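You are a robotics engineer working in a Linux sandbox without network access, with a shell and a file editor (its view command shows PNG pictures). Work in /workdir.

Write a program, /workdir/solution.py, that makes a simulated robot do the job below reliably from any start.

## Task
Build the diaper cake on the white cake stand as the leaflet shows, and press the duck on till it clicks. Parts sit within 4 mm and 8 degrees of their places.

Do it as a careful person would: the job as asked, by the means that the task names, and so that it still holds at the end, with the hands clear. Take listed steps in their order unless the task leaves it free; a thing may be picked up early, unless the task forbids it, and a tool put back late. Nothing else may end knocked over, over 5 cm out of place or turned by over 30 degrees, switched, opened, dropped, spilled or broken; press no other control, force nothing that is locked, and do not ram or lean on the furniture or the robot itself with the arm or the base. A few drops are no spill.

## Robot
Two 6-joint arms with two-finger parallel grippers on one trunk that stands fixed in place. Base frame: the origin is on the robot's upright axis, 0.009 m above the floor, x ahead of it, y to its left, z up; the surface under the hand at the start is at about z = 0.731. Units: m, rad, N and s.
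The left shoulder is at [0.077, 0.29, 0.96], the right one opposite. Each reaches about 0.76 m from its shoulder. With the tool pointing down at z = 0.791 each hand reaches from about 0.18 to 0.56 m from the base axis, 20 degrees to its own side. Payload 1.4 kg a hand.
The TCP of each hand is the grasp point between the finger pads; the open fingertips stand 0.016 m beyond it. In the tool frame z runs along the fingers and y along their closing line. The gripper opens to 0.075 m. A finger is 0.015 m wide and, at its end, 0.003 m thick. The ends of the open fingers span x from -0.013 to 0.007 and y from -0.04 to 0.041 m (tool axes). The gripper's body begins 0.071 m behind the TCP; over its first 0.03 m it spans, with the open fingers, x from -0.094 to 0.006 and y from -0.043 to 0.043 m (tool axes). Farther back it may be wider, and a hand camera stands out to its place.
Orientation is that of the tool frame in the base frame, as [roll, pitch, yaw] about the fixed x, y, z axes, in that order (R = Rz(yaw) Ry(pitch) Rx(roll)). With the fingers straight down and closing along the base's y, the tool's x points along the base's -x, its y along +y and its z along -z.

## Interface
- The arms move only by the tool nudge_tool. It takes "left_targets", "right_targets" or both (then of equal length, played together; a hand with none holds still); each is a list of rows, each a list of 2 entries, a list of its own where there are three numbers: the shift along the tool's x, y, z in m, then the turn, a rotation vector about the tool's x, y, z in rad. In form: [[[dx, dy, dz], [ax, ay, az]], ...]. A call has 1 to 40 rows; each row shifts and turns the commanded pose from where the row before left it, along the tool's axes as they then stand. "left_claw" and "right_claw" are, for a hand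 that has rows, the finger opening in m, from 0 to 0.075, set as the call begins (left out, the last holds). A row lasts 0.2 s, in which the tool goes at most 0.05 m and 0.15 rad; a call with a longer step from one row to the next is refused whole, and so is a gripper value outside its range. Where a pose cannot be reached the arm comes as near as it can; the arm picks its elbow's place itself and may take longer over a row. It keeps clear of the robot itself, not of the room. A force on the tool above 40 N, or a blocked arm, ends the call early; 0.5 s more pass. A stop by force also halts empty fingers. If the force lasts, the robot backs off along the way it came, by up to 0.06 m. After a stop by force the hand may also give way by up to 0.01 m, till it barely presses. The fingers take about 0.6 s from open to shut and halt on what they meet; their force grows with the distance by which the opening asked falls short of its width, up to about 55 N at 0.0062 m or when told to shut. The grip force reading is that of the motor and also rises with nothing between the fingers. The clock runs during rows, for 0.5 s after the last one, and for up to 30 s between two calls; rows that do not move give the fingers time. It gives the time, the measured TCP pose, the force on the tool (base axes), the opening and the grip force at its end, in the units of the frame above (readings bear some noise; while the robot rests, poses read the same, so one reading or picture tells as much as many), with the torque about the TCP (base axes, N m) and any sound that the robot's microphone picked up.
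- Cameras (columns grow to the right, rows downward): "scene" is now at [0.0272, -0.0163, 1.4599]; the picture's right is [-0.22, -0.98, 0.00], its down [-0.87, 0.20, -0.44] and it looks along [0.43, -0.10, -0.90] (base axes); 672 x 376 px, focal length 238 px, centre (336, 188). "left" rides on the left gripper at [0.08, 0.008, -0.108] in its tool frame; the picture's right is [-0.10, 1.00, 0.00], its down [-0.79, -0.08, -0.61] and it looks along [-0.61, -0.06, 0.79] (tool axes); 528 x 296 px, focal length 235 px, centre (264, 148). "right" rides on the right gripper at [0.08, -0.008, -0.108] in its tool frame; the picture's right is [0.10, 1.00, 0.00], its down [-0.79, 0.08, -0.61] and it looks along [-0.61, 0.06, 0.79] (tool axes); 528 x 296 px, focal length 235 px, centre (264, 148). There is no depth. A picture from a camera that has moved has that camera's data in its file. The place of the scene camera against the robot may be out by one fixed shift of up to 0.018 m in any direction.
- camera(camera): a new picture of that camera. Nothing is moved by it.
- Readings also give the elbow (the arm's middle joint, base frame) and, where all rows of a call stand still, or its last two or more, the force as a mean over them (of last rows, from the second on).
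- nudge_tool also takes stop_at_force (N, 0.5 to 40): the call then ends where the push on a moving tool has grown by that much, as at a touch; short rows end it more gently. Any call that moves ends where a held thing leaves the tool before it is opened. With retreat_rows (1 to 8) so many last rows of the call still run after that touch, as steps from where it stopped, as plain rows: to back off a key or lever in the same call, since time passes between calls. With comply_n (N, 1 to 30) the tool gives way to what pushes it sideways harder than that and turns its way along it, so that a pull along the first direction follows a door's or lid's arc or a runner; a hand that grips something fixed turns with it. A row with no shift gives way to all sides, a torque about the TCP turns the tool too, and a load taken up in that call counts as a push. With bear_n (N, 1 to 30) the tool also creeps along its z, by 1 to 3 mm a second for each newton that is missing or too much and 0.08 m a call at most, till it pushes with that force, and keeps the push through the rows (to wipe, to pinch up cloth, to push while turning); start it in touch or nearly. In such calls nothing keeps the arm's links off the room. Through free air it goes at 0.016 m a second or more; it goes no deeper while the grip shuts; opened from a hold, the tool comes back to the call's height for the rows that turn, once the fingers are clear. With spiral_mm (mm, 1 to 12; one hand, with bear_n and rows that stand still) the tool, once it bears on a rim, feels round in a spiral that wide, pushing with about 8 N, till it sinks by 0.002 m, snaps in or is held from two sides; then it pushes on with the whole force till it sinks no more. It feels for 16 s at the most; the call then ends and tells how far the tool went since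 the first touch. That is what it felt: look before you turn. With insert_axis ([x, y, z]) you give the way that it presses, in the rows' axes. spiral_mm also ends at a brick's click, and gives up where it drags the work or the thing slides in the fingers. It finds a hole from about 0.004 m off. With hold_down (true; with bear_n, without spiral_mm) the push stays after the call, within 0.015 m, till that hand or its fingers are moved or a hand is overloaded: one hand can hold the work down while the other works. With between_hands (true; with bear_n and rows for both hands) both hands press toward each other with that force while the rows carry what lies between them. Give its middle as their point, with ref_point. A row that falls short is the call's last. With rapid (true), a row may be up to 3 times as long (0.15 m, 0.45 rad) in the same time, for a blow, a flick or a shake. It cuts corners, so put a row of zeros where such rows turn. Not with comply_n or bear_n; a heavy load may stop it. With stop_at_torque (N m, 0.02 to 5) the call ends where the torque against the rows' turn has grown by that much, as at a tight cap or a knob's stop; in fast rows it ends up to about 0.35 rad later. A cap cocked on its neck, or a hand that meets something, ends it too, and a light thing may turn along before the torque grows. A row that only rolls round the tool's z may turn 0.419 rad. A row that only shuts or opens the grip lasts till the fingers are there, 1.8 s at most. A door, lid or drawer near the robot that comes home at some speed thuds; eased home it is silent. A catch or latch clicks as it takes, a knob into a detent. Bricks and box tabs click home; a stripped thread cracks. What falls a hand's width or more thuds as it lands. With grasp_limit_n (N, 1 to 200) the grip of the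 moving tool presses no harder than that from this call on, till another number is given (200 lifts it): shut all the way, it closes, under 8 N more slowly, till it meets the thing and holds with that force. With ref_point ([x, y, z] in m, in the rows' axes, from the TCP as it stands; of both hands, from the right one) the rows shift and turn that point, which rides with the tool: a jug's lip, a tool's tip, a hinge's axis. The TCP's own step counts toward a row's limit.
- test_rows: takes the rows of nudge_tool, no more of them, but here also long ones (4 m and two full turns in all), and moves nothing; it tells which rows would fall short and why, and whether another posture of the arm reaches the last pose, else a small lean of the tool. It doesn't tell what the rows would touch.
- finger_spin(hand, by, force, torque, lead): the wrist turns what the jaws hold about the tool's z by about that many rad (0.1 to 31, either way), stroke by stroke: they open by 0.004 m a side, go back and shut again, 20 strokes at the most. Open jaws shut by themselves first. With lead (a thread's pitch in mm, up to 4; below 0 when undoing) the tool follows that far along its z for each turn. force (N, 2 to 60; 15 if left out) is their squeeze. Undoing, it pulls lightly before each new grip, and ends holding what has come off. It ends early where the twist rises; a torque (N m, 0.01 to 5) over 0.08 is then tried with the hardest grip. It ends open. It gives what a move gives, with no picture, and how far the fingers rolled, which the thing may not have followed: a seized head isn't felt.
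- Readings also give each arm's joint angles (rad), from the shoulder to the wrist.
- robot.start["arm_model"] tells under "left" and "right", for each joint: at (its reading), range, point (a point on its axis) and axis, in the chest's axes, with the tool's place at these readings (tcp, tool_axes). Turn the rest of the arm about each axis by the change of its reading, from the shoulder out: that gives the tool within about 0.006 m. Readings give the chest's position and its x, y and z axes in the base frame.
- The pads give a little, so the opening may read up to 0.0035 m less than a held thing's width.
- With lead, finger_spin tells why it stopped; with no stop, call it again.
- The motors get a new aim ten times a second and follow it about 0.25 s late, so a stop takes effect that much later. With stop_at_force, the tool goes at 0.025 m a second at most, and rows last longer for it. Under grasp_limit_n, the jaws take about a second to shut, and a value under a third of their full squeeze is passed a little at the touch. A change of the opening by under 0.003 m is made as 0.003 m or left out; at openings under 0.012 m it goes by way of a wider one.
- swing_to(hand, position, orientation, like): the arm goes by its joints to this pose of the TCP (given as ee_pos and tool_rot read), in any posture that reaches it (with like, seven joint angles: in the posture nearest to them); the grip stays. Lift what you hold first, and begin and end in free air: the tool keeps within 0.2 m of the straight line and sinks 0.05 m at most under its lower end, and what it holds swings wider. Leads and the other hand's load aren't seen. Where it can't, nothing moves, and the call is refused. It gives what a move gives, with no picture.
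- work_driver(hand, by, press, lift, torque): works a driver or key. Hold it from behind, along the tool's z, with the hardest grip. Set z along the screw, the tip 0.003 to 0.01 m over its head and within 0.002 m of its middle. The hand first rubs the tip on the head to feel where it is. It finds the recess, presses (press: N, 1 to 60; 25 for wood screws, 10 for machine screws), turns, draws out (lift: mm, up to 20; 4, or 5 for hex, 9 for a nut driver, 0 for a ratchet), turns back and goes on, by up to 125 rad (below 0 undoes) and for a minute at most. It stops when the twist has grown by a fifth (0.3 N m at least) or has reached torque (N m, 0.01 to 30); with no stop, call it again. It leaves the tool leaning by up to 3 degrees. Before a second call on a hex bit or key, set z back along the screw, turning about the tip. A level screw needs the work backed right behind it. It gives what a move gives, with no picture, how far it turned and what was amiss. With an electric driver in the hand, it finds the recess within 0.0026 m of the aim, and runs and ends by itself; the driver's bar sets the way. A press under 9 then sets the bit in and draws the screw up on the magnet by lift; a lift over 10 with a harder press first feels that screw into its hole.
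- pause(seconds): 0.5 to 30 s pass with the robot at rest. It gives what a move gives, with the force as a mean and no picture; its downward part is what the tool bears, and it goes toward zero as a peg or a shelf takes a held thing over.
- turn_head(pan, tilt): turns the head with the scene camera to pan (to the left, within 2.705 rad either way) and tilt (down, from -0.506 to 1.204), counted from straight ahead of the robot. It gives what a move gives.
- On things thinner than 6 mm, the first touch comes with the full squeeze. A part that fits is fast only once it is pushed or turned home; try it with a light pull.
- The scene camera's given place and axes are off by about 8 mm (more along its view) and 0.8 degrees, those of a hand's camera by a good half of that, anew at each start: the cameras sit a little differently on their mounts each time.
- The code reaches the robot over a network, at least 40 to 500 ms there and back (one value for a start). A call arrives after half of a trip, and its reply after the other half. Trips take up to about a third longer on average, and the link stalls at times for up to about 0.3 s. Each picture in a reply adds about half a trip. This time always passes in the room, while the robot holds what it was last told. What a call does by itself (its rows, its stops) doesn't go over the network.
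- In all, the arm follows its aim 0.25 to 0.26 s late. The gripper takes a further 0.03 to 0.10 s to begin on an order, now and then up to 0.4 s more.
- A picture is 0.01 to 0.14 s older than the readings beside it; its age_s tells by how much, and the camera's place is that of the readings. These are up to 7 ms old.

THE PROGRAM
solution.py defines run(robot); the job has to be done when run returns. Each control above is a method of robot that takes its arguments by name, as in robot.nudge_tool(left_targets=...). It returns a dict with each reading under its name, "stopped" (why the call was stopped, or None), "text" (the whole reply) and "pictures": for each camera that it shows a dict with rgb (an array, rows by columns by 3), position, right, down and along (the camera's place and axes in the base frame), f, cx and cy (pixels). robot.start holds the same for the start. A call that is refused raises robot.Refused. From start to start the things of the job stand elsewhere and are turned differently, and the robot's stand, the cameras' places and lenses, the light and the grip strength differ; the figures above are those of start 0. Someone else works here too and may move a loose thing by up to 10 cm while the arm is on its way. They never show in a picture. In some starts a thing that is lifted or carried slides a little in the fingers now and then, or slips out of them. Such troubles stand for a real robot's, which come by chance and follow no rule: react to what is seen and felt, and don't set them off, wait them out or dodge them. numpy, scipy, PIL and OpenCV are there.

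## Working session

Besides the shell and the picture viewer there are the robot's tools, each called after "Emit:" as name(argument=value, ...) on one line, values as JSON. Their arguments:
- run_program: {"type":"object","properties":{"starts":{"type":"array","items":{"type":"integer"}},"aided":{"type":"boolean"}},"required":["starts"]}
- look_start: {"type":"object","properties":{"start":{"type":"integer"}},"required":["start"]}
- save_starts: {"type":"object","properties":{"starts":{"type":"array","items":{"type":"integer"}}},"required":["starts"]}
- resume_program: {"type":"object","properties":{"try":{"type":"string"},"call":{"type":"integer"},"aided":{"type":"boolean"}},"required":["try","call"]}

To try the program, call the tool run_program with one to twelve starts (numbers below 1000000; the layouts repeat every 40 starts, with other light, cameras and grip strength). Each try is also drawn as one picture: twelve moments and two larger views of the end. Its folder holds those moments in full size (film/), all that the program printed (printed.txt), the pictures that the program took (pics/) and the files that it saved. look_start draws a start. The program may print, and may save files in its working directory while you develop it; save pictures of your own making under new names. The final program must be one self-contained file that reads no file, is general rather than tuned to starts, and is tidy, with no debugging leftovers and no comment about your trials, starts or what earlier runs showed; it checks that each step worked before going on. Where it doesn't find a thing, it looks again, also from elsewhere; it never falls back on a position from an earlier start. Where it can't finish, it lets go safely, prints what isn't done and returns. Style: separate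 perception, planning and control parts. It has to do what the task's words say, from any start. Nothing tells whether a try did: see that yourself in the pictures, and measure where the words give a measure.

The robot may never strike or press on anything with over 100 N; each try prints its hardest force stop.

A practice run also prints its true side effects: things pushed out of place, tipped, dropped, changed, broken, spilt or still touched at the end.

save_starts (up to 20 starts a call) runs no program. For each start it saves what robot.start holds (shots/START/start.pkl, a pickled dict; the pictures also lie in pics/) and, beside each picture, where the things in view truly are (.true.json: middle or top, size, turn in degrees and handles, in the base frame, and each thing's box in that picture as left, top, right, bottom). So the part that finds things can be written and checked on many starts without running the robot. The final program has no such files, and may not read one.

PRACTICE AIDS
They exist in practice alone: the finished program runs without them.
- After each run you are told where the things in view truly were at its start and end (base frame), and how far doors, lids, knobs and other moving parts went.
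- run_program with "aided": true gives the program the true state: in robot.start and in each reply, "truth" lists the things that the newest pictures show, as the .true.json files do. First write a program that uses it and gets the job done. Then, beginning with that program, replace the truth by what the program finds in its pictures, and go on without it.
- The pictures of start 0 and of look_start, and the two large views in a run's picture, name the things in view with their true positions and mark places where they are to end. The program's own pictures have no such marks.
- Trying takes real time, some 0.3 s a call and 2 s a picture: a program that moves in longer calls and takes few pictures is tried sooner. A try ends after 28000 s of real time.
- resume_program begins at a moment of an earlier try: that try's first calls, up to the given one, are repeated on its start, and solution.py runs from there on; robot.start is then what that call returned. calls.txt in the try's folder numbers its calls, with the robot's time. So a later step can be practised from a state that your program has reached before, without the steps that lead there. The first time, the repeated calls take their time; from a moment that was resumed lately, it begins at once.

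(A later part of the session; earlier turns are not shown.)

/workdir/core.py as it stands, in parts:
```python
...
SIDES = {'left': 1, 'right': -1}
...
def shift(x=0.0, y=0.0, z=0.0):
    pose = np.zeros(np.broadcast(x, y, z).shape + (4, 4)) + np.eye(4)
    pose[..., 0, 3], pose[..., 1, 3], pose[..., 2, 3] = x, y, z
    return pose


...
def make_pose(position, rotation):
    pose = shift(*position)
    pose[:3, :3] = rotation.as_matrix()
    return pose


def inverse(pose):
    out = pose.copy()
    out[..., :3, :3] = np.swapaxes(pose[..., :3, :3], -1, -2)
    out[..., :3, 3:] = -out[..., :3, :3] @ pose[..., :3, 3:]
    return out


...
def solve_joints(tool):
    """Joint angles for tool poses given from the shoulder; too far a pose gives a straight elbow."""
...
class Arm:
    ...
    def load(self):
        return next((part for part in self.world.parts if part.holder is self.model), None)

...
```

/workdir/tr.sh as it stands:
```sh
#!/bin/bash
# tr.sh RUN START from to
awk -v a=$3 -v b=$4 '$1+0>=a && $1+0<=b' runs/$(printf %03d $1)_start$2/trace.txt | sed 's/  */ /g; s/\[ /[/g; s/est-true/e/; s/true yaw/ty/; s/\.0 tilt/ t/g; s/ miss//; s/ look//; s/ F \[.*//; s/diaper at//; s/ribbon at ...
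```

Emit:
run_program(starts=[0,2,5,7], aided=true)

```text
start 0: the program ran to its end; ended at 1432 s after 760 calls; force stops 0; side effects: none; picture: runs/017_start0/film.png
truly, at the start (base frame, m): cake stand middle [0.416, -0.068, 0.836], turned -81.0 degrees; ribbon band middle [0.392, 0.151, 0.754], turned -72.0 degrees; cake tier middle [0.602, -0.319, 0.753], turned -108.0 degrees; diaper roll middle [0.563, 0.052, 0.773], turned 46.0 degrees; diaper roll middle [0.219, -0.057, 0.773], turned 58.0 degrees; diaper roll middle [0.251, 0.181, 0.773], turned 180.0 degrees; diaper roll middle [0.223, 0.286, 0.773], turned 176.0 degrees; diaper roll middle [0.22, 0.025, 0.773], turned -163.0 degrees; diaper roll middle [0.466, 0.333, 0.773], turned -98.0 degrees; diaper roll middle [0.332, 0.39, 0.773], turned -73.0 degrees; terry roll middle [0.379, -0.459, 0.773], turned -146.0 degrees; terry roll middle [0.424, -0.327, 0.773], turned 55.0 degrees; terry roll middle [0.388, -0.564, 0.773], turned -34.0 degrees; terry roll middle [0.287, -0.418, 0.773], turned 24.0 degrees; duck topper middle [0.296, -0.32, 0.747], turned -27.0 degrees; diaper cake leaflet middle [0.726, 0.135, 0.863], turned -82.0 degrees
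truly, at the end (base frame, m): cake stand middle [0.395, -0.094, 0.836], turned -82.0 degrees; ribbon band middle [0.397, -0.092, 0.77], turned 110.0 degrees; cake tier middle [0.395, -0.094, 0.859], turned 112.0 degrees; diaper roll middle [0.346, -0.11, 0.794], turned 68.0 degrees; diaper roll middle [0.377, -0.141, 0.794], turned -13.0 degrees; diaper roll middle [0.352, -0.067, 0.794], turned -167.0 degrees; diaper roll middle [0.387, -0.044, 0.794], turned 180.0 degrees; terry roll middle [0.366, -0.083, 0.883], turned -116.0 degrees; terry roll middle [0.408, -0.068, 0.883], turned 138.0 degrees; terry roll middle [0.383, -0.123, 0.883], turned 107.0 degrees; duck topper middle [0.394, -0.093, 0.963], turned 111.0 degrees; narrow yellow spool middle [0.366, 0.569, 0.765], turned 6.0 degrees; wide purple spool middle [0.241, 0.563, 0.765], turned 6.0 degrees; narrow red spool middle [0.361, 0.623, 0.765], turned 6.0 degrees; wide pink spool middle [0.234, 0.63, 0.765], turned 6.0 degrees; narrow green spool middle [0.355, 0.677, 0.765], turned 6.0 degrees
Setback: the right arm did not get there: out of reach
Setback: the terry roll is no longer where it was
Setback: the left arm did not get there: out of reach
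Setback: the cake tier does not go down into its place
Setback: the terry roll is no longer where it was
Setback: a duck topper is not to be seen

start 2: the program ran to its end; ended at 1008 s after 523 calls; force stops 0; side effects: cake diaper6 is still touched; picture: runs/017_start2/film.png
truly, at the start (base frame, m): cake stand middle [0.536, -0.124, 0.838], turned -98.0 degrees; ribbon band middle [0.672, 0.167, 0.756], turned -37.0 degrees; cake tier middle [0.5, -0.376, 0.755], turned -120.0 degrees; diaper roll middle [0.519, 0.045, 0.776], turned 26.0 degrees; diaper roll middle [0.397, 0.013, 0.776], turned 48.0 degrees; diaper roll middle [0.314, -0.105, 0.776], turned -141.0 degrees; diaper roll middle [0.41, 0.13, 0.776], turned -107.0 degrees; diaper roll middle [0.535, 0.238, 0.776], turned -149.0 degrees; diaper roll middle [0.706, 0.004, 0.776], turned -58.0 degrees; diaper roll middle [0.478, 0.307, 0.776], turned -95.0 degrees; terry roll middle [0.513, -0.566, 0.776], turned -12.0 degrees; terry roll middle [0.318, -0.285, 0.776], turned 165.0 degrees; terry roll middle [0.375, -0.149, 0.776], turned 176.0 degrees; terry roll middle [0.247, -0.497, 0.776], turned -2.0 degrees; duck topper middle [0.351, -0.395, 0.75], turned 90.0 degrees; wide purple spool middle [0.56, 0.522, 0.768], turned -13.0 degrees
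truly, at the end (base frame, m): cake stand middle [0.536, -0.124, 0.838], turned -98.0 degrees; ribbon band middle [0.539, -0.124, 0.772], turned 89.0 degrees; cake tier middle [0.5, -0.376, 0.755], turned -120.0 degrees; diaper roll middle [0.581, -0.146, 0.797], turned 48.0 degrees; diaper roll middle [0.503, -0.164, 0.797], turned 44.0 degrees; diaper roll middle [0.486, -0.124, 0.797], turned -119.0 degrees; diaper roll middle [0.547, -0.172, 0.797], turned -118.0 degrees; diaper roll middle [0.505, -0.085, 0.797], turned 123.0 degrees; diaper roll middle [0.583, -0.104, 0.797], turned -107.0 degrees; diaper roll middle [0.553, -0.051, 0.854], turned -143.0 degrees; terry roll middle [0.513, -0.566, 0.776], turned -12.0 degrees; terry roll middle [0.318, -0.285, 0.776], turned 165.0 degrees; terry roll middle [0.375, -0.149, 0.776], turned 176.0 degrees; terry roll middle [0.247, -0.497, 0.776], turned -2.0 degrees; duck topper middle [0.351, -0.395, 0.75], turned 90.0 degrees; diaper cake leaflet middle [0.869, 0.011, 0.866], turned -103.0 degrees
Setback: the terry roll is no longer where it was
Setback: the terry roll is no longer where it was
Setback: the terry roll is no longer where it was
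Setback: the terry roll is no longer where it was
Setback: the terry roll is no longer where it was
Setback: the terry roll is no longer where it was

start 5: the program ran to its end; ended at 717 s after 422 calls; force stops 0; side effects: none; picture: runs/017_start5/film.png
truly, at the start (base frame, m): cake stand middle [0.507, 0.084, 0.845], turned -84.0 degrees; ribbon band middle [0.577, 0.336, 0.763], turned 5.0 degrees; cake tier middle [0.659, -0.145, 0.762], turned 159.0 degrees; diaper roll middle [0.438, 0.248, 0.782], turned -80.0 degrees; diaper roll middle [0.358, 0.043, 0.782], turned 176.0 degrees; diaper roll middle [0.532, 0.466, 0.782], turned -163.0 degrees; diaper roll middle [0.325, 0.188, 0.782], turned -169.0 degrees; diaper roll middle [0.354, 0.321, 0.782], turned 81.0 degrees; diaper roll middle [0.316, 0.456, 0.782], turned -109.0 degrees; diaper roll middle [0.39, 0.508, 0.782], turned -26.0 degrees; terry roll middle [0.668, 0.046, 0.782], turned 24.0 degrees; terry roll middle [0.389, -0.162, 0.782], turned 39.0 degrees; terry roll middle [0.514, -0.291, 0.782], turned 51.0 degrees; terry roll middle [0.35, 0.118, 0.782], turned -25.0 degrees; duck topper middle [0.5, -0.15, 0.756], turned -62.0 degrees
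truly, at the end (base frame, m): cake stand middle [0.51, 0.082, 0.845], turned -84.0 degrees; ribbon band middle [0.512, 0.082, 0.779], turned 70.0 degrees; cake tier middle [0.511, 0.082, 0.868], turned 73.0 degrees; diaper roll middle [0.469, 0.056, 0.803], turned 165.0 degrees; terry roll middle [0.668, 0.046, 0.782], turned 24.0 degrees; terry roll middle [0.389, -0.162, 0.782], turned 39.0 degrees; terry roll middle [0.514, -0.291, 0.782], turned 51.0 degrees; terry roll middle [0.35, 0.118, 0.782], turned -25.0 degrees; duck topper middle [0.5, -0.15, 0.756], turned -62.0 degrees
Setback: the terry roll is no longer where it was
Setback: the terry roll is no longer where it was
Setback: the terry roll is no longer where it was
Setback: the terry roll is no longer where it was
Setback: the terry roll is no longer where it was
Setback: the terry roll is no longer where it was

start 7: the program ran to its end; ended at 1100 s after 669 calls; force stops 0; side effects: none; picture: runs/017_start7/film.png
truly, at the start (base frame, m): cake stand middle [0.512, 0.056, 0.853], turned -177.0 degrees; ribbon band middle [0.529, 0.272, 0.771], turned -97.0 degrees; cake tier middle [0.707, -0.161, 0.77], turned 145.0 degrees; diaper roll middle [0.375, 0.259, 0.791], turned 33.0 degrees; diaper roll middle [0.294, 0.161, 0.791], turned -87.0 degrees; diaper roll middle [0.354, 0.084, 0.791], turned 74.0 degrees; diaper roll middle [0.371, -0.05, 0.791], turned 31.0 degrees; diaper roll middle [0.278, 0.227, 0.791], turned -176.0 degrees; diaper roll middle [0.423, 0.402, 0.791], turned -9.0 degrees; diaper roll middle [0.3, 0.344, 0.791], turned -102.0 degrees; terry roll middle [0.349, -0.232, 0.791], turned 47.0 degrees; terry roll middle [0.517, -0.346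, 0.791], turned 21.0 degrees; terry roll middle [0.359, -0.135, 0.791], turned -16.0 degrees; terry roll middle [0.35, -0.311, 0.791], turned 172.0 degrees; duck topper middle [0.461, -0.163, 0.765], turned -148.0 degrees; diaper cake leaflet middle [0.74, 0.26, 0.881], turned -87.0 degrees
truly, at the end (base frame, m): cake stand middle [0.512, 0.056, 0.853], turned -177.0 degrees; ribbon band middle [0.514, 0.057, 0.787], turned 132.0 degrees; cake tier middle [0.513, 0.056, 0.876], turned 134.0 degrees; diaper roll middle [0.463, 0.065, 0.812], turned -46.0 degrees; diaper roll middle [0.514, 0.006, 0.812], turned 67.0 degrees; diaper roll middle [0.476, 0.022, 0.812], turned 117.0 degrees; diaper roll middle [0.488, 0.101, 0.812], turned -154.0 degrees; terry roll middle [0.542, 0.053, 0.901], turned 100.0 degrees; terry roll middle [0.509, 0.027, 0.901], turned 66.0 degrees; terry roll middle [0.482, 0.059, 0.901], turned 16.0 degrees; terry roll middle [0.516, 0.087, 0.901], turned -55.0 degrees; duck topper middle [0.512, 0.057, 0.98], turned 132.0 degrees; wide purple spool middle [0.349, 0.683, 0.783], turned 2.0 degrees; wide pink spool middle [0.346, 0.75, 0.783], turned 2.0 degrees; narrow yellow spool middle [0.474, 0.681, 0.783], turned 2.0 degrees; spool rest middle [0.345, 0.784, 0.755], turned -88.0 degrees
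```

View /workdir/runs/017_start7/film.png

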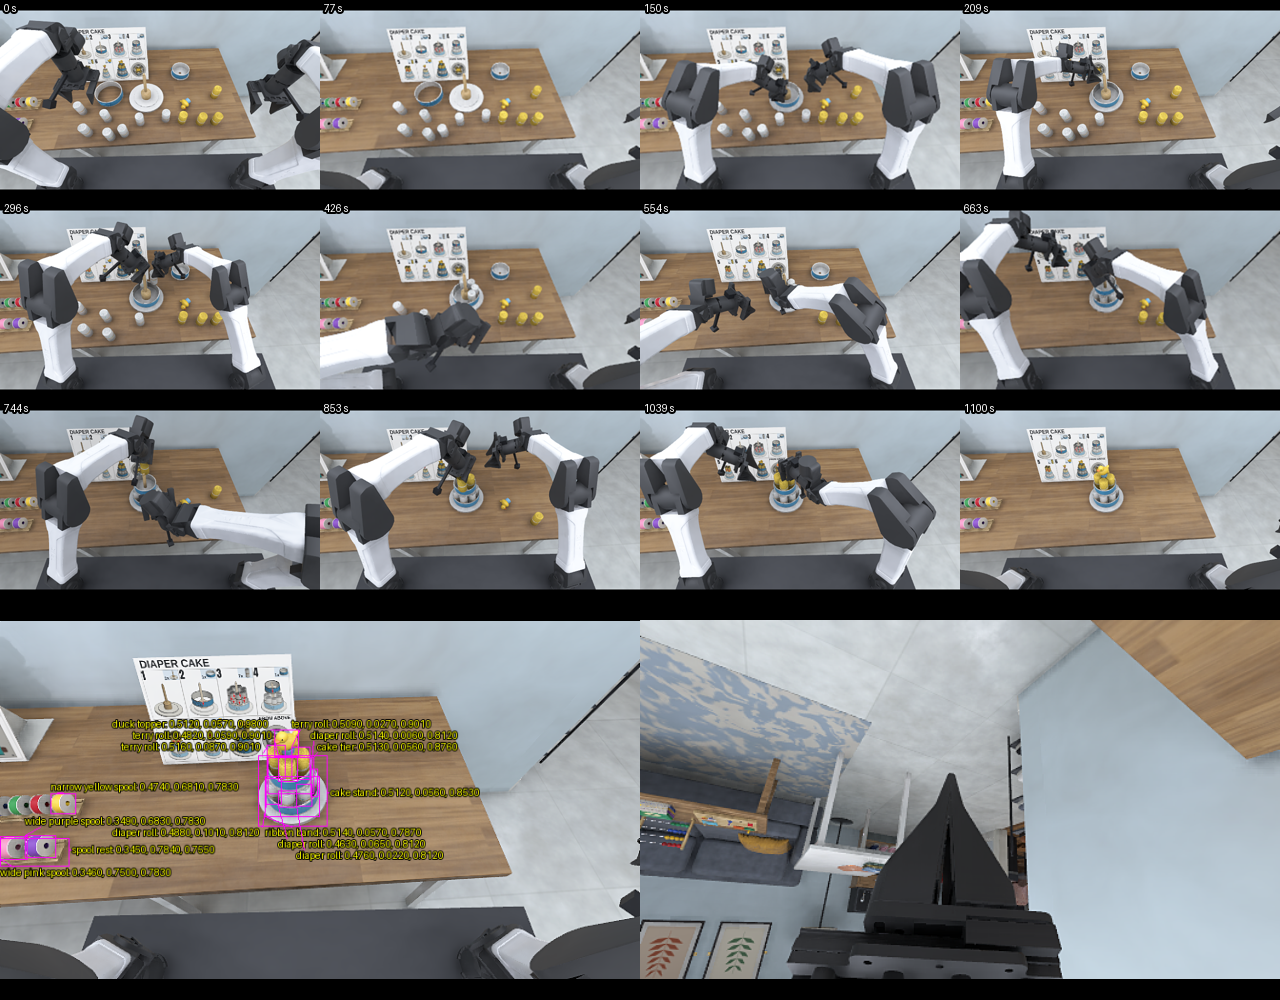

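```bash
cd /workdir; cp -r src src_v2; for s in 0 2 5 7; do echo == $s; grep -E "GONE|FAILED|!!|BOW" runs/017_start$s/trace.txt | grep -v "no longer" | sed 's/  */ /g' | cut -c1-170; done
```

```text
== 0
26 BOW True ribbon at [-22. 220.3 22.9] yaw -71 tilt 0.0 est-true [-0.8 0.4 -0.1] true yaw -72.0 tilt 0
102 !! {'right hand out of reach, approached as far as the arm can': "row 5 (row 5: the arm would meet the robot's body; short by 0.006 m and 0.0 rad)"}
102 FAILED the right arm did not get there: out of reach
313 GONE [('terry roll', [0.43, -0.33, 0.04], [0.3, 282.23, 0.49, 0.5])]
364 !! {'left hand out of reach, approached as far as the arm can': "row 3 (row 3: the arm would meet the robot's body; short by 0.006 m and 0.0 rad)"}
364 FAILED the left arm did not get there: out of reach
399 BOW True cake t at [ 185.9 -251.9 21.7] yaw -109 tilt 0.0 est-true [-1.1 -0.6 -0.3] true yaw -108.0 tilt 0
429 FAILED the cake tier does not go down into its place
675 !! {'heard': 'snap'}
680 !! {'stopped': 'stopped in row 5 (right hand): the held thing left the tool; the commanded pose is now the measured one', 'stopped in row 5 (right hand)': 'the held t
680 FAILED the duck topper has slipped out of the fingers
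728 GONE [('terry roll', [0.43, -0.05, 0.15], [0.46, 373.71, 0.04, 0.77])]
730 GONE [('duck topper', [0.41, -0.08, 0.23], [1.0, 301.94, 0.39, 0.46])]
759 FAILED a duck topper is not to be seen
== 2
38 BOW True ribbon at [137.4 293.5 22.9] yaw -36 tilt 0.0 est-true [-0.4 0.1 -0.1] true yaw -37.0 tilt 0
370 GONE [('terry roll', [0.24, -0.5, 0.04], [0.3, 383.04, 0.53, 0.45])]
401 GONE [('terry roll', [0.24, -0.5, 0.04], [0.27, 384.62, 0.52, 0.46])]
432 GONE [('terry roll', [0.24, -0.5, 0.04], [0.3, 384.37, 0.52, 0.46])]
463 GONE [('terry roll', [0.24, -0.5, 0.04], [0.26, 384.38, 0.52, 0.46])]
491 GONE [('terry roll', [0.24, -0.5, 0.04], [0.28, 384.09, 0.52, 0.46])]
522 GONE [('terry roll', [0.24, -0.5, 0.04], [0.29, 384.16, 0.52, 0.46])]
== 5
26 BOW True ribbon at [ 72.1 255.4 22.8] yaw 4 tilt 0.0 est-true [ 2.4 0.4 -0.2] true yaw 5.0 tilt 0
338 BOW True cake t at [ 146.9 -229.7 21.6] yaw 155 tilt 0.0 est-true [-1.7 -1.8 -0.4] true yaw 159.0 tilt 0
401 GONE [('terry roll', [0.35, 0.12, 0.04], [0.4, 335.98, 0.6, 0.39])]
405 GONE [('terry roll', [0.39, -0.16, 0.04], [0.27, 437.77, 0.58, 0.4])]
409 GONE [('terry roll', [0.39, -0.16, 0.04], [0.26, 435.16, 0.5, 0.48])]
413 GONE [('terry roll', [0.39, -0.16, 0.04], [0.27, 435.08, 0.5, 0.49])]
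417 GONE [('terry roll', [0.39, -0.16, 0.04], [0.28, 436.22, 0.54, 0.44])]
421 GONE [('terry roll', [0.39, -0.16, 0.04], [0.29, 436.25, 0.55, 0.43])]
== 7
28 BOW True ribbon at [ 19.3 216.8 22.8] yaw -97 tilt 0.0 est-true [-0.7 1.2 -0.2] true yaw -97.0 tilt 0
357 BOW True cake t at [ 193.9 -219.2 21.6] yaw 141 tilt 0.0 est-true [-0.5 -1.4 -0.4] true yaw 145.0 tilt 0
662 !! {'heard': 'snap'}
663 FAILED the duck has not clicked
```

```bash
cd /workdir && ./tr.sh 17 0 400 430; echo; ./tr.sh 17 0 660 680
```

```text
401 scene all 483 0.94 part 103 0.97  [185.9 -251.2 21.7] yaw -109 tilt 0.0 e [-1.1 0.1 -0.3] ty -108 t 0
402 right all 250 1.00 part 245 1.00  [186.1 -251.3 21.7] yaw -109 tilt 0.0 e [-0.8 -0. -0.3] ty -108 t 0
403 glide [-1.1 -2.3 2. ] z 64
403 settle [-1.1 -2.3 2. ]
404 glide [0.4 -1.6 0.7] z 36
408 settle [-0.8 -0.4 -1.8]
409 grip (0, 25) 0.0033 27.9
410 glide [-4.6 -0.4 -9.9] z 64
411 right all 309 0.91 part 309 0.91  [181.5 -253.5 42.1] yaw -110 tilt 0.7 e [0.5 -2.2 0.1] ty -108 t 1
411 PLACE table [290. 70. 0.] yaw 20
414 right all 329 0.89 part 248 0.88  [-129.2 140.1 65.9] yaw 20 tilt 0.6 e [-0.9 0.2 -0.1] ty 22 t 0
415 glide [-1.4 -0.6 0.6] z 46
415 settle [-1.5 -0.7 0.6]
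416 glide [-1.9 -0.8 3.1] z 38
417 glide [1.8 3.2 4.9] z 35
418 glide [1.4 3.5 -5.6] z 46
419 settle [0.3 3.5 -3.9]
420 glide [0. 2.4 2.4] z 38
421 glide [0. 2.9 4.9] z 35
422 glide [-1.3 0.3 -5.2] z 46
423 settle [0.4 1.6 -0.5]
424 glide [-0.4 0.2 2.7] z 38
425 glide [0.3 1.8 4.5] z 35
426 glide [-5. -3.6 -3.8] z 46
427 settle [-0.5 0.3 -2. ]
428 glide [0.8 2. 2.2] z 38
429 glide [0.4 2.1 4.3] z 35
429 FAILED the cake tier does not go down into its place
430 glide [-1.7 -2.7 -4.4] z 46

660 right all 195 0.96 part 82 1.00  [-1.2 0. 242.7] yaw 108 tilt 3.2 e [0.8 -1. -1.3] ty 106 t 3
661 left all 402 0.94 part 41 0.90  [-1.3 -0. 242.3] yaw 108 tilt 3.4 e [0.7 -1. -1.7] ty 106 t 3
663 settle [-0.5 0.3 0.4]
664 glide [-1.2 3.3 -0.9] z 230
665 glide [-1.6 3.2 3.7] z 225
666 glide [-0.6 3.6 6.6] z 222
672 glide [-1.4 0.2 5.7] z 235
673 right all 213 0.95 part 114 0.99  [-0.9 0.9 254.6] yaw 107 tilt 6.9 e [1.1 -1.1 -1.4] ty 109 t 6
674 left all 409 0.94 part 39 0.85  [-1.1 0.6 254.2] yaw 108 tilt 7.2 e [0.9 -1.4 -1.8] ty 109 t 6
675 !! {'heard': 'snap'}
680 !! {'stopped': 'stopped in row 5 (right hand): the held thing left the tool; the commanded pose is now the measured one', 'stopped in row 5 (right hand)': 'the held t
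680 FAILED the duck topper has slipped out of the fingers
```

```bash
cd /workdir && cat zz.py; python zz.py 17,2,370,.24,-.5,.04,.09 17,5,401,.35,.12,.04,.09 17,5,409,.39,-.16,.04,.09 17,0,313,.43,-.33,.04,.09 17,0,728,.41,-.08,.15,.15 17,0,730,.41,-.08,.2,.15
```

```text
"""zz.py RUN START idx,x,y,z,r ...: crops round world points, with overlay"""
from ov import *
ims=[]
for a in sys.argv[1:]:
    run,s,i,x,y,z,r=map(float,a.split(','));get,L,log=load(run,int(s));v,sh,T=get(int(i))
    for im,k in ((None,1),(draw(v,sh,4),4)):
        if im is not None and v.name=='scene': im=im[::-1,::-1]
        c=crop(v,(x,y,z),r,300,im,k);ims.append(c[::-1,::-1].copy() if v.name=='scene' else c)
mont.mont(ims,4,'v/a.png')
```

View /workdir/v/a.png

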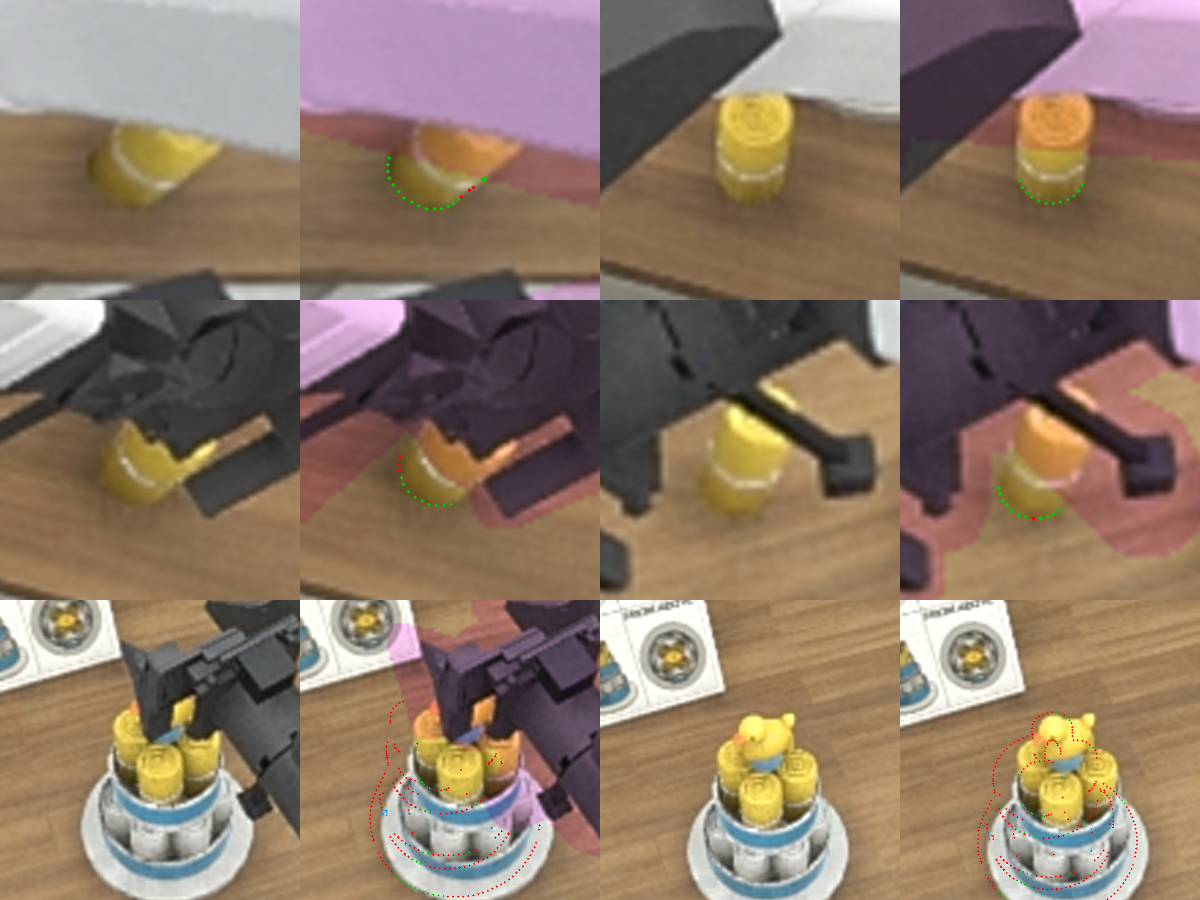

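```bash
cd /workdir && ./tr.sh 17 0 681 730 | grep -v "^[0-9]* \(left\|scene\)" | cut -c1-130; cat > lg.py <<'EOF'
"""lg.py RUN START side name from to: readings and truth of a named part"""
import pickle,sys,numpy as np
run,s,side,name,a,b=sys.argv[1:7]
log,looks=pickle.load(open(f'runs/{int(run):03d}_start{s}/log.pkl','rb'));S=None
for i in range(int(a)-1,min(int(b),len(log))):
    n,kw,o=log[i]
    if n!='nudge_tool' or side+'_targets' not in kw: continue
    T=[t for t in o.get('truth') or [] if name in t['name']];S=([t for t in o.get('truth') or [] if 'cake stand' in t['name']] or [S])[0]
    p=np.array(o[side+'_ee_pos']);t=min(T,key=lambda t:np.linalg.norm(t['centre']-p)) if T else None
    print(i+1,len(kw[side+'_targets']),(p*1e3).round(1).tolist(),'F',o[side+'_contact_force'],o[side+'_finger_gap'],t and (((np.array(t['centre'])-S['centre'])*1e3).round().astype(int).tolist(),int(t['yaw']),t['tilt']),S and S['centre'],o.get('heard') or '')
EOF
python lg.py 17 0 right duck 659 681 | sed 's/, /,/g'
```

```text
681 grip (np.float64(0.09),) 0.0749 0.0
682 glide [-6.9 -5.9 -14.4] z 225
683 glide [4.8 -1.3 2.5] z 225
684 right all 221 0.72 part 111 0.99  [4.8 1.3 233.2] yaw 111 tilt 0.0 e [5.8 0.3 1.3] ty 113 t 0
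685 RELEASED misfit 1.34  [1.5 4.2 230.3] yaw 114 tilt 1.2 e [2.5 3.2 -1.7] ty 113 t 0
685 PICK right duck topper [424. -65. 230.] pitch 90 q [0.7 0.2 2.7 -1.3 0.3 -0. ] t=1221 cpu=77
689 right all 204 0.96 part 117 0.98  [0.9 2.4 230.7] yaw 116 tilt 0.8 e [0.9 1.4 -1.3] ty 114 t 0
690 glide [-9.9 -1.1 -39.8] z 248
695 settle [0.7 1.6 1.2]
696 glide [0.6 2. -0.1] z 220
697 grip (0, 20) 0.0568 16.7
698 glide [-8.2 -4.9 -30.5] z 251
699 right all 267 0.94 part 83 0.99  [-0.8 1.7 231.2] yaw 115 tilt 0.7 e [0.2 0.7 -0.8] ty 116 t 0
699 PLACE cake [0. 0. 200.2] yaw 110
703 right all 160 0.96 part 71 0.94  [4.7 8.5 230.2] yaw 110 tilt 1.9 e [3.7 5.5 -1.8] ty 111 t 1
705 glide [-6.4 -0.2 -18.4] z 237
706 right all 153 0.97 part 71 0.96  [1.7 5.7 230.5] yaw 110 tilt 2.3 e [1.7 4.7 -1.5] ty 112 t 0
715 settle [-4.8 -4.6 -13.9]
716 glide [-3.2 -0.6 -6.5] z 232
717 glide [0.1 0.8 -3.3] z 227
718 glide [-0. 0.2 -0.3] z 224
719 right all 214 0.78 part 76 0.96  [3.2 6.9 229.6] yaw 111 tilt 2.0 e [3.2 2.9 -2.4] ty 111 t 2
721 grip (np.float64(0.09),) 0.0749 0.0
722 glide [-2.5 -2. 1.2] z 283
723 glide [6.4 2. 20.5] z 300
724 right all 8 0.38 part 8 0.38  [2.3 7.7 233.2] yaw 111 tilt 0.0 e [3.3 6.7 1.3] ty 111 t 0
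725 RELEASED misfit 1.98  [3.7 6.3 230.3] yaw 114 tilt 3.1 e [4.7 5.3 -1.7] ty 111 t 0
725 PICK right duck topper [415. -76. 230.] pitch 87 q [0.7 0. 2.8 -1.2 0.3 -0. ] t=1344 cpu=80
728 GONE [('terry roll', [0.43, -0.05, 0.15], [0.46, 373.71, 0.04, 0.77])]
728 FAILED the terry roll is no longer where it was
730 GONE [('duck topper', [0.41, -0.08, 0.23], [1.0, 301.94, 0.39, 0.46])]
659 3 [410.3,-66.8,964.3] F [-1.8,-2.6,1.1] 0.0521 ([-2,1,139],106,3) [0.416,-0.068,0.836] 
662 5 [410.6,-64.9,970.0] F [0.8,1.5,0.9] 0.0521 ([-3,4,146],109,2) [0.416,-0.068,0.836] 
663 5 [411.6,-66.3,969.7] F [-0.2,0.0,2.8] 0.0521 ([-2,3,145],109,1) [0.416,-0.068,0.836] 
664 3 [411.9,-64.6,962.6] F [1.4,2.3,-1.3] 0.0521 ([-1,4,138],109,1) [0.416,-0.068,0.836] 
665 3 [411.5,-64.7,962.2] F [0.4,0.2,2.3] 0.0521 ([-2,4,138],109,2) [0.416,-0.068,0.836] 
666 6 [412.5,-64.4,962.0] F [-0.2,1.3,3.2] 0.0521 ([-2,4,138],109,3) [0.416,-0.068,0.836] 
667 15 [413.0,-61.3,961.7] F [1.5,1.8,4.6] 0.0521 ([0,6,138],109,4) [0.416,-0.068,0.836] 
668 15 [412.3,-62.0,962.2] F [2.4,1.9,-2.3] 0.0521 ([-1,6,138],109,2) [0.416,-0.068,0.836] 
669 15 [412.3,-63.2,962.4] F [1.9,3.2,-3.8] 0.0521 ([-1,4,138],109,1) [0.416,-0.068,0.836] 
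670 15 [411.4,-64.7,961.9] F [3.6,2.0,-4.2] 0.0521 ([-1,3,138],109,0) [0.416,-0.068,0.836] 
671 15 [412.8,-65.1,962.5] F [2.2,0.8,-5.1] 0.0521 ([0,2,139],109,4) [0.416,-0.068,0.836] 
672 2 [410.8,-66.1,975.3] F [0.5,2.2,-5.1] 0.0521 ([-2,2,151],109,6) [0.416,-0.068,0.836] 
675 6 [415.7,-66.2,948.0] F [-6.3,-4.2,16.2] 0.0521 ([-1,2,127],112,2) [0.418,-0.068,0.836] snap
676 5 [416.3,-66.3,947.4] F [-5.9,-1.8,18.7] 0.0518 ([-1,2,127],112,2) [0.419,-0.068,0.836] 
677 5 [415.7,-65.5,947.0] F [-3.1,-1.7,19.7] 0.0518 ([-1,2,127],112,2) [0.419,-0.068,0.836] 
678 5 [415.7,-65.7,946.0] F [-3.3,-0.9,24.4] 0.0521 ([-1,1,127],112,2) [0.419,-0.068,0.836] 
679 5 [415.3,-66.7,941.5] F [-1.8,-1.1,26.0] 0.0521 ([-1,1,127],112,0) [0.419,-0.068,0.836] 
680 5 [413.8,-65.6,932.1] F [-1.4,-2.0,5.6] 0.0386 ([-1,1,127],112,0) [0.419,-0.068,0.836] 
681 1 [413.6,-65.2,933.5] F [-0.1,-0.8,2.5] 0.0749 ([-1,1,127],113,0) [0.42,-0.068,0.836] 
```

```bash
cd /workdir && cat > aim.py <<'EOF'
"""aim.py RUN START side from to: reconstructed aim minus reading, per call"""
from tools import *
def joints_of(o,side):
    tool=make_pose(o[side+'_ee_pos'],Rotation.from_euler('xyz',o[side+'_tool_rot']))
    return inverse(shift(.06,.3*SIDES[side],.96))@tool
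def aims(run,s,side):
    log,looks=pickle.load(open(f'runs/{int(run):03d}_start{s}/log.pkl','rb'))
    A=joints_of(pickle.load(open(f'shots/{int(s)%40}/start.pkl','rb')),side);out=[]
    for i,(n,kw,o) in enumerate(log):
        if n!='nudge_tool' or side+'_targets' not in kw: continue
        P=[]
        for d,r in kw[side+'_targets']: A=A@make_pose(d,Rotation.from_rotvec(r));P.append(A)
        M=joints_of(o,side);out.append((i+1,solve_joints(np.array(P)),solve_joints(M),A,M,o,kw))
        if o['stopped'] or any('out of reach' in k for k in o): A=M
    return out
if __name__=='__main__':
    run,s,side,a,b=sys.argv[1:6]
    for i,P,q,A,M,o,kw in aims(run,s,side):
        if int(a)<=i<=int(b): print(i,len(P),q.round(2),((P[-1]-q)*1e3).round().astype(int),((A-M)[:3,3]*1e3).round(1),o[side+'_contact_force'],o['time'])
EOF
python aim.py 17 0 right 645 696 | sed 's/  */ /g; s/, /,/g'; python - <<'EOF'
import pickle
log,looks=pickle.load(open('/workdir/runs/017_start0/log.pkl','rb'))
for i in (102,364): print(log[i-1][2]['text'][:700],'\n')
EOF
```

```text
645 5 [-0.42 0.16 2.66 0.22 -0.26 1.59] [ 8 44 -13 -24 -15 12] [ 4.4 2.3 -4.9] [-0.2,-0.9,1.6] 1177.3
646 5 [-0.42 0.18 2.65 0.21 -0.25 1.59] [ 11 36 -13 -13 -17 14] [ 3.6 3.8 -3.5] [0.6,-0.5,3.4] 1179.0
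647 5 [-0.4 0.19 2.64 0.23 -0.25 1.6 ] [ 4 31 -7 -22 -23 7] [ 3.5 3.2 -2.9] [-0.1,-0.3,2.0] 1180.8
648 4 [-0.41 0.33 2.67 0.06 -0.25 1.59] [ -5 32 -11 -20 -23 -6] [ 3.5 1.1 -2.8] [-0.3,-0.6,1.3] 1182.3
649 5 [-0.42 0.33 2.67 0.06 -0.25 1.58] [ 3 30 -10 -18 -18 1] [ 3.1 2.1 -3.1] [1.8,0.8,1.7] 1184.1
650 1 [-0.42 0.33 2.68 0.05 -0.26 1.58] [ 2 30 -18 -7 -17 4] [ 4.2 1.5 -2.4] [1.5,0.0,0.6] 1186.7
651 5 [-0.42 0.14 2.66 0.23 -0.26 1.58] [ 4 20 -26 -6 -17 5] [ 9.4 -0.4 1.8] [-0.9,0.3,-3.8] 1188.5
653 32 [ 0.48 -0.08 2.55 -0.57 0.29 0.41] [-10 19 2 -30 -7 -5] [ 3.8 -1.6 -1.9] [0.2,-0.1,3.9] 1196.0
654 9 [ 0.77 0.09 2.66 -1.22 0.47 0.03] [-13 21 -1 -30 -13 -3] [ 3.7 -1.3 -1.2] [1.4,-0.2,2.1] 1198.6
659 3 [ 0.82 0.19 2.65 -1.31 0.62 -0.01] [-10 21 -20 -36 -7 -4] [6.5 2.1 6.2] [-1.8,-2.6,1.1] 1208.0
662 5 [ 0.8 0.2 2.68 -1.39 0.55 0.01] [-15 18 -7 -18 -9 -1] [ 4.8 -2.3 -1. ] [0.8,1.5,0.9] 1210.5
663 5 [ 0.79 0.2 2.68 -1.38 0.55 0.01] [-16 19 -6 -20 -14 2] [ 4.7 -1.9 -1.1] [-0.2,0.0,2.8] 1212.3
664 3 [ 0.8 0.24 2.68 -1.41 0.55 0.02] [-12 12 -2 -19 -22 13] [ 2.6 0.4 -0. ] [1.4,2.3,-1.3] 1213.6
665 3 [ 0.79 0.25 2.68 -1.44 0.55 0.02] [-17 23 -1 -20 -21 10] [ 3.7 -1.8 -4.2] [0.4,0.2,2.3] 1214.9
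666 6 [ 0.79 0.27 2.68 -1.48 0.55 0.02] [-21 22 1 1 -19 10] [ 3.6 -4.1 -9.3] [-0.2,1.3,3.2] 1216.9
667 15 [ 0.8 0.31 2.68 -1.54 0.55 0.02] [-18 19 5 7 -15 8] [ 2.4 -4.6 -10.3] [1.5,1.8,4.6] 1220.6
668 15 [ 0.8 0.3 2.68 -1.53 0.54 0.01] [-16 -4 1 5 -7 6] [ 3.1 -4.5 -0.1] [2.4,1.9,-2.3] 1224.4
669 15 [ 0.8 0.3 2.68 -1.53 0.55 0.02] [-15 -4 -1 -4 -12 8] [ 3.2 -2.7 3.1] [1.9,3.2,-3.8] 1228.2
670 15 [ 0.79 0.29 2.69 -1.52 0.55 0.02] [-13 4 -7 -12 -9 5] [ 4.2 -1.6 3.6] [3.6,2.0,-4.2] 1231.9
671 15 [ 0.79 0.3 2.69 -1.53 0.55 0.02] [-12 -4 -3 -1 -16 7] [ 2.7 -0.8 3. ] [2.2,0.8,-5.1] 1235.6
672 2 [ 0.79 0.18 2.68 -1.36 0.54 0.02] [-11 8 -21 -12 -18 5] [5.6 3.3 7.2] [0.5,2.2,-5.1] 1236.9
675 6 [ 0.77 0.34 2.69 -1.55 0.5 -0.01] [-14 63 -4 19 -31 -6] [ 1.2 -1. -27.9] [-6.3,-4.2,16.2] 1239.9
676 5 [ 0.77 0.35 2.69 -1.55 0.5 -0.02] [-14 72 8 17 -42 -10] [ -2.1 -2.2 -34.8] [-5.9,-1.8,18.7] 1241.6
677 5 [ 0.77 0.35 2.69 -1.55 0.5 -0.02] [-16 84 19 15 -51 -15] [ -4.8 -4.4 -42.4] [-3.1,-1.7,19.7] 1243.4
678 5 [ 0.77 0.35 2.69 -1.55 0.5 -0.02] [-17 93 30 18 -56 -15] [ -7.8 -6.2 -49.2] [-3.3,-0.9,24.4] 1245.1
679 5 [ 0.77 0.36 2.69 -1.55 0.5 -0.03] [-17 97 38 14 -63 -7] [-10.5 -7.2 -52.3] [-1.8,-1.1,26.0] 1246.9
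680 5 [ 0.77 0.38 2.69 -1.55 0.48 -0.03] [-17 87 44 16 -55 -5] [-12.1 -9.9 -50.1] [-1.4,-2.0,5.6] 1249.2
681 1 [ 0.77 0.38 2.69 -1.55 0.49 -0.03] [-3 4 1 -2 -7 -5] [ 0.2 -0.4 -1.4] [-0.1,-0.8,2.5] 1250.4
682 7 [ 0.77 0.25 2.72 -1.41 0.48 -0.03] [ -2 -19 -5 9 0 -2] [1.4 0.2 7.1] [1.4,0.5,-3.1] 1252.6
683 5 [ 0.79 0.13 2.77 -1.35 0.49 -0.03] [ 3 -20 5 16 10 0] [-1.4 -2. 2.4] [1.7,0.6,-1.9] 1254.3
687 6 [ 0.7 0.01 2.71 -1.11 0.27 -0.04] [ -3 18 -19 -25 -10 4] [4.7 4.6 6.2] [-4.9,-2.4,2.0] 1263.9
690 4 [ 0.65 0.11 2.67 -1.09 0.19 -0.02] [ -4 10 -13 -7 1 11] [4. 1.4 2.4] [-2.3,-1.4,-2.0] 1266.3
691 6 [ 0.65 0.1 2.64 -1.16 0.2 -0.02] [ 1 3 -12 -10 -1 14] [2.2 3.2 6. ] [-0.9,-1.2,0.5] 1268.3
692 5 [ 0.65 0.08 2.64 -1.14 0.22 -0.01] [ 1 13 -6 -24 -7 13] [1.3 3.6 2.8] [-1.2,-1.1,1.6] 1270.1
693 5 [ 0.66 0.07 2.64 -1.14 0.23 -0.01] [ -3 6 -3 -14 -13 11] [0.8 2.1 1.9] [-0.9,-0.9,1.2] 1271.8
694 5 [ 0.66 0.06 2.64 -1.12 0.23 -0.01] [ -4 10 0 -16 -10 9] [ 0.8 1.1 -0.3] [0.7,-0.8,1.4] 1273.5
695 5 [ 0.66 0.05 2.64 -1.11 0.23 -0.01] [ -4 10 3 -18 -10 14] [ 0.2 0.8 -0.9] [0.3,1.6,2.4] 1275.3
696 5 [ 0.66 0.19 2.67 -1.28 0.23 -0.01] [ -5 3 6 -14 -9 15] [-0.5 -0.5 -0.3] [0.6,0.4,1.1] 1277.1
time: 225.9
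left_ee_pos: [0.1801, 0.5122, 1.0527]
left_tool_rot: [3.137, 0.541, -2.091]
left_contact_force: [0.5, 0.8, 0.8]
left_moment: [0.03, -0.04, -0.06]
left_finger_gap: 0.0749
left_grip_force: 0.0
left_joint angles: [-1.052, -0.396, 0.0, 1.894, 1.103, 1.576, -0.002]
left_elbow: [0.019, 0.229, 1.2039]
right_ee_pos: [0.2207, -0.0533, 0.8167]
right_tool_rot: [-3.129, 0.002, -1.894]
right_contact_force: [1.0, 0.7, 1.4]
right_moment: [-0.04, 0.05, 0.05]
right_finger_gap: 0.068
right_grip_force: 0.1
right_joint angles: [1.031, 0.424, 0.0, 1.993, 0.721, 1.581, -0.215]
right_elbow: [0.1259, -0.19, 1.201]
right hand out of reach, approached as far as the arm can: row 5 (row 5: the arm would mee 

time: 684.7
left_ee_pos: [0.2185, 0.2833, 0.8649]
left_tool_rot: [3.14, 0.0, -2.894]
left_contact_force: [0.4, -0.8, 1.8]
left_moment: [-0.05, 0.05, -0.01]
left_finger_gap: 0.068
left_grip_force: 0.0
left_joint angles: [0.031, -0.162, 0.0, 2.449, 0.857, 1.573, 0.279]
left_elbow: [0.0369, 0.301, 1.2212]
left hand out of reach, approached as far as the arm can: row 3 (row 3: the arm would meet the robot's body; short by 0.006 m and 0.0 rad)
right_ee_pos: [0.1815, -0.5118, 1.0535]
right_tool_rot: [3.138, 0.55, 2.087]
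right_contact_force: [1.0, -0.9, -1.1]
right_moment: [-0.05, -0.02, 0.02]
right_finger_gap: 0.0749
right_grip_force: 0.1
right_joint angles: [-1.051, -0.403, 0.0, 1.897, 1.098, 1.5 
```

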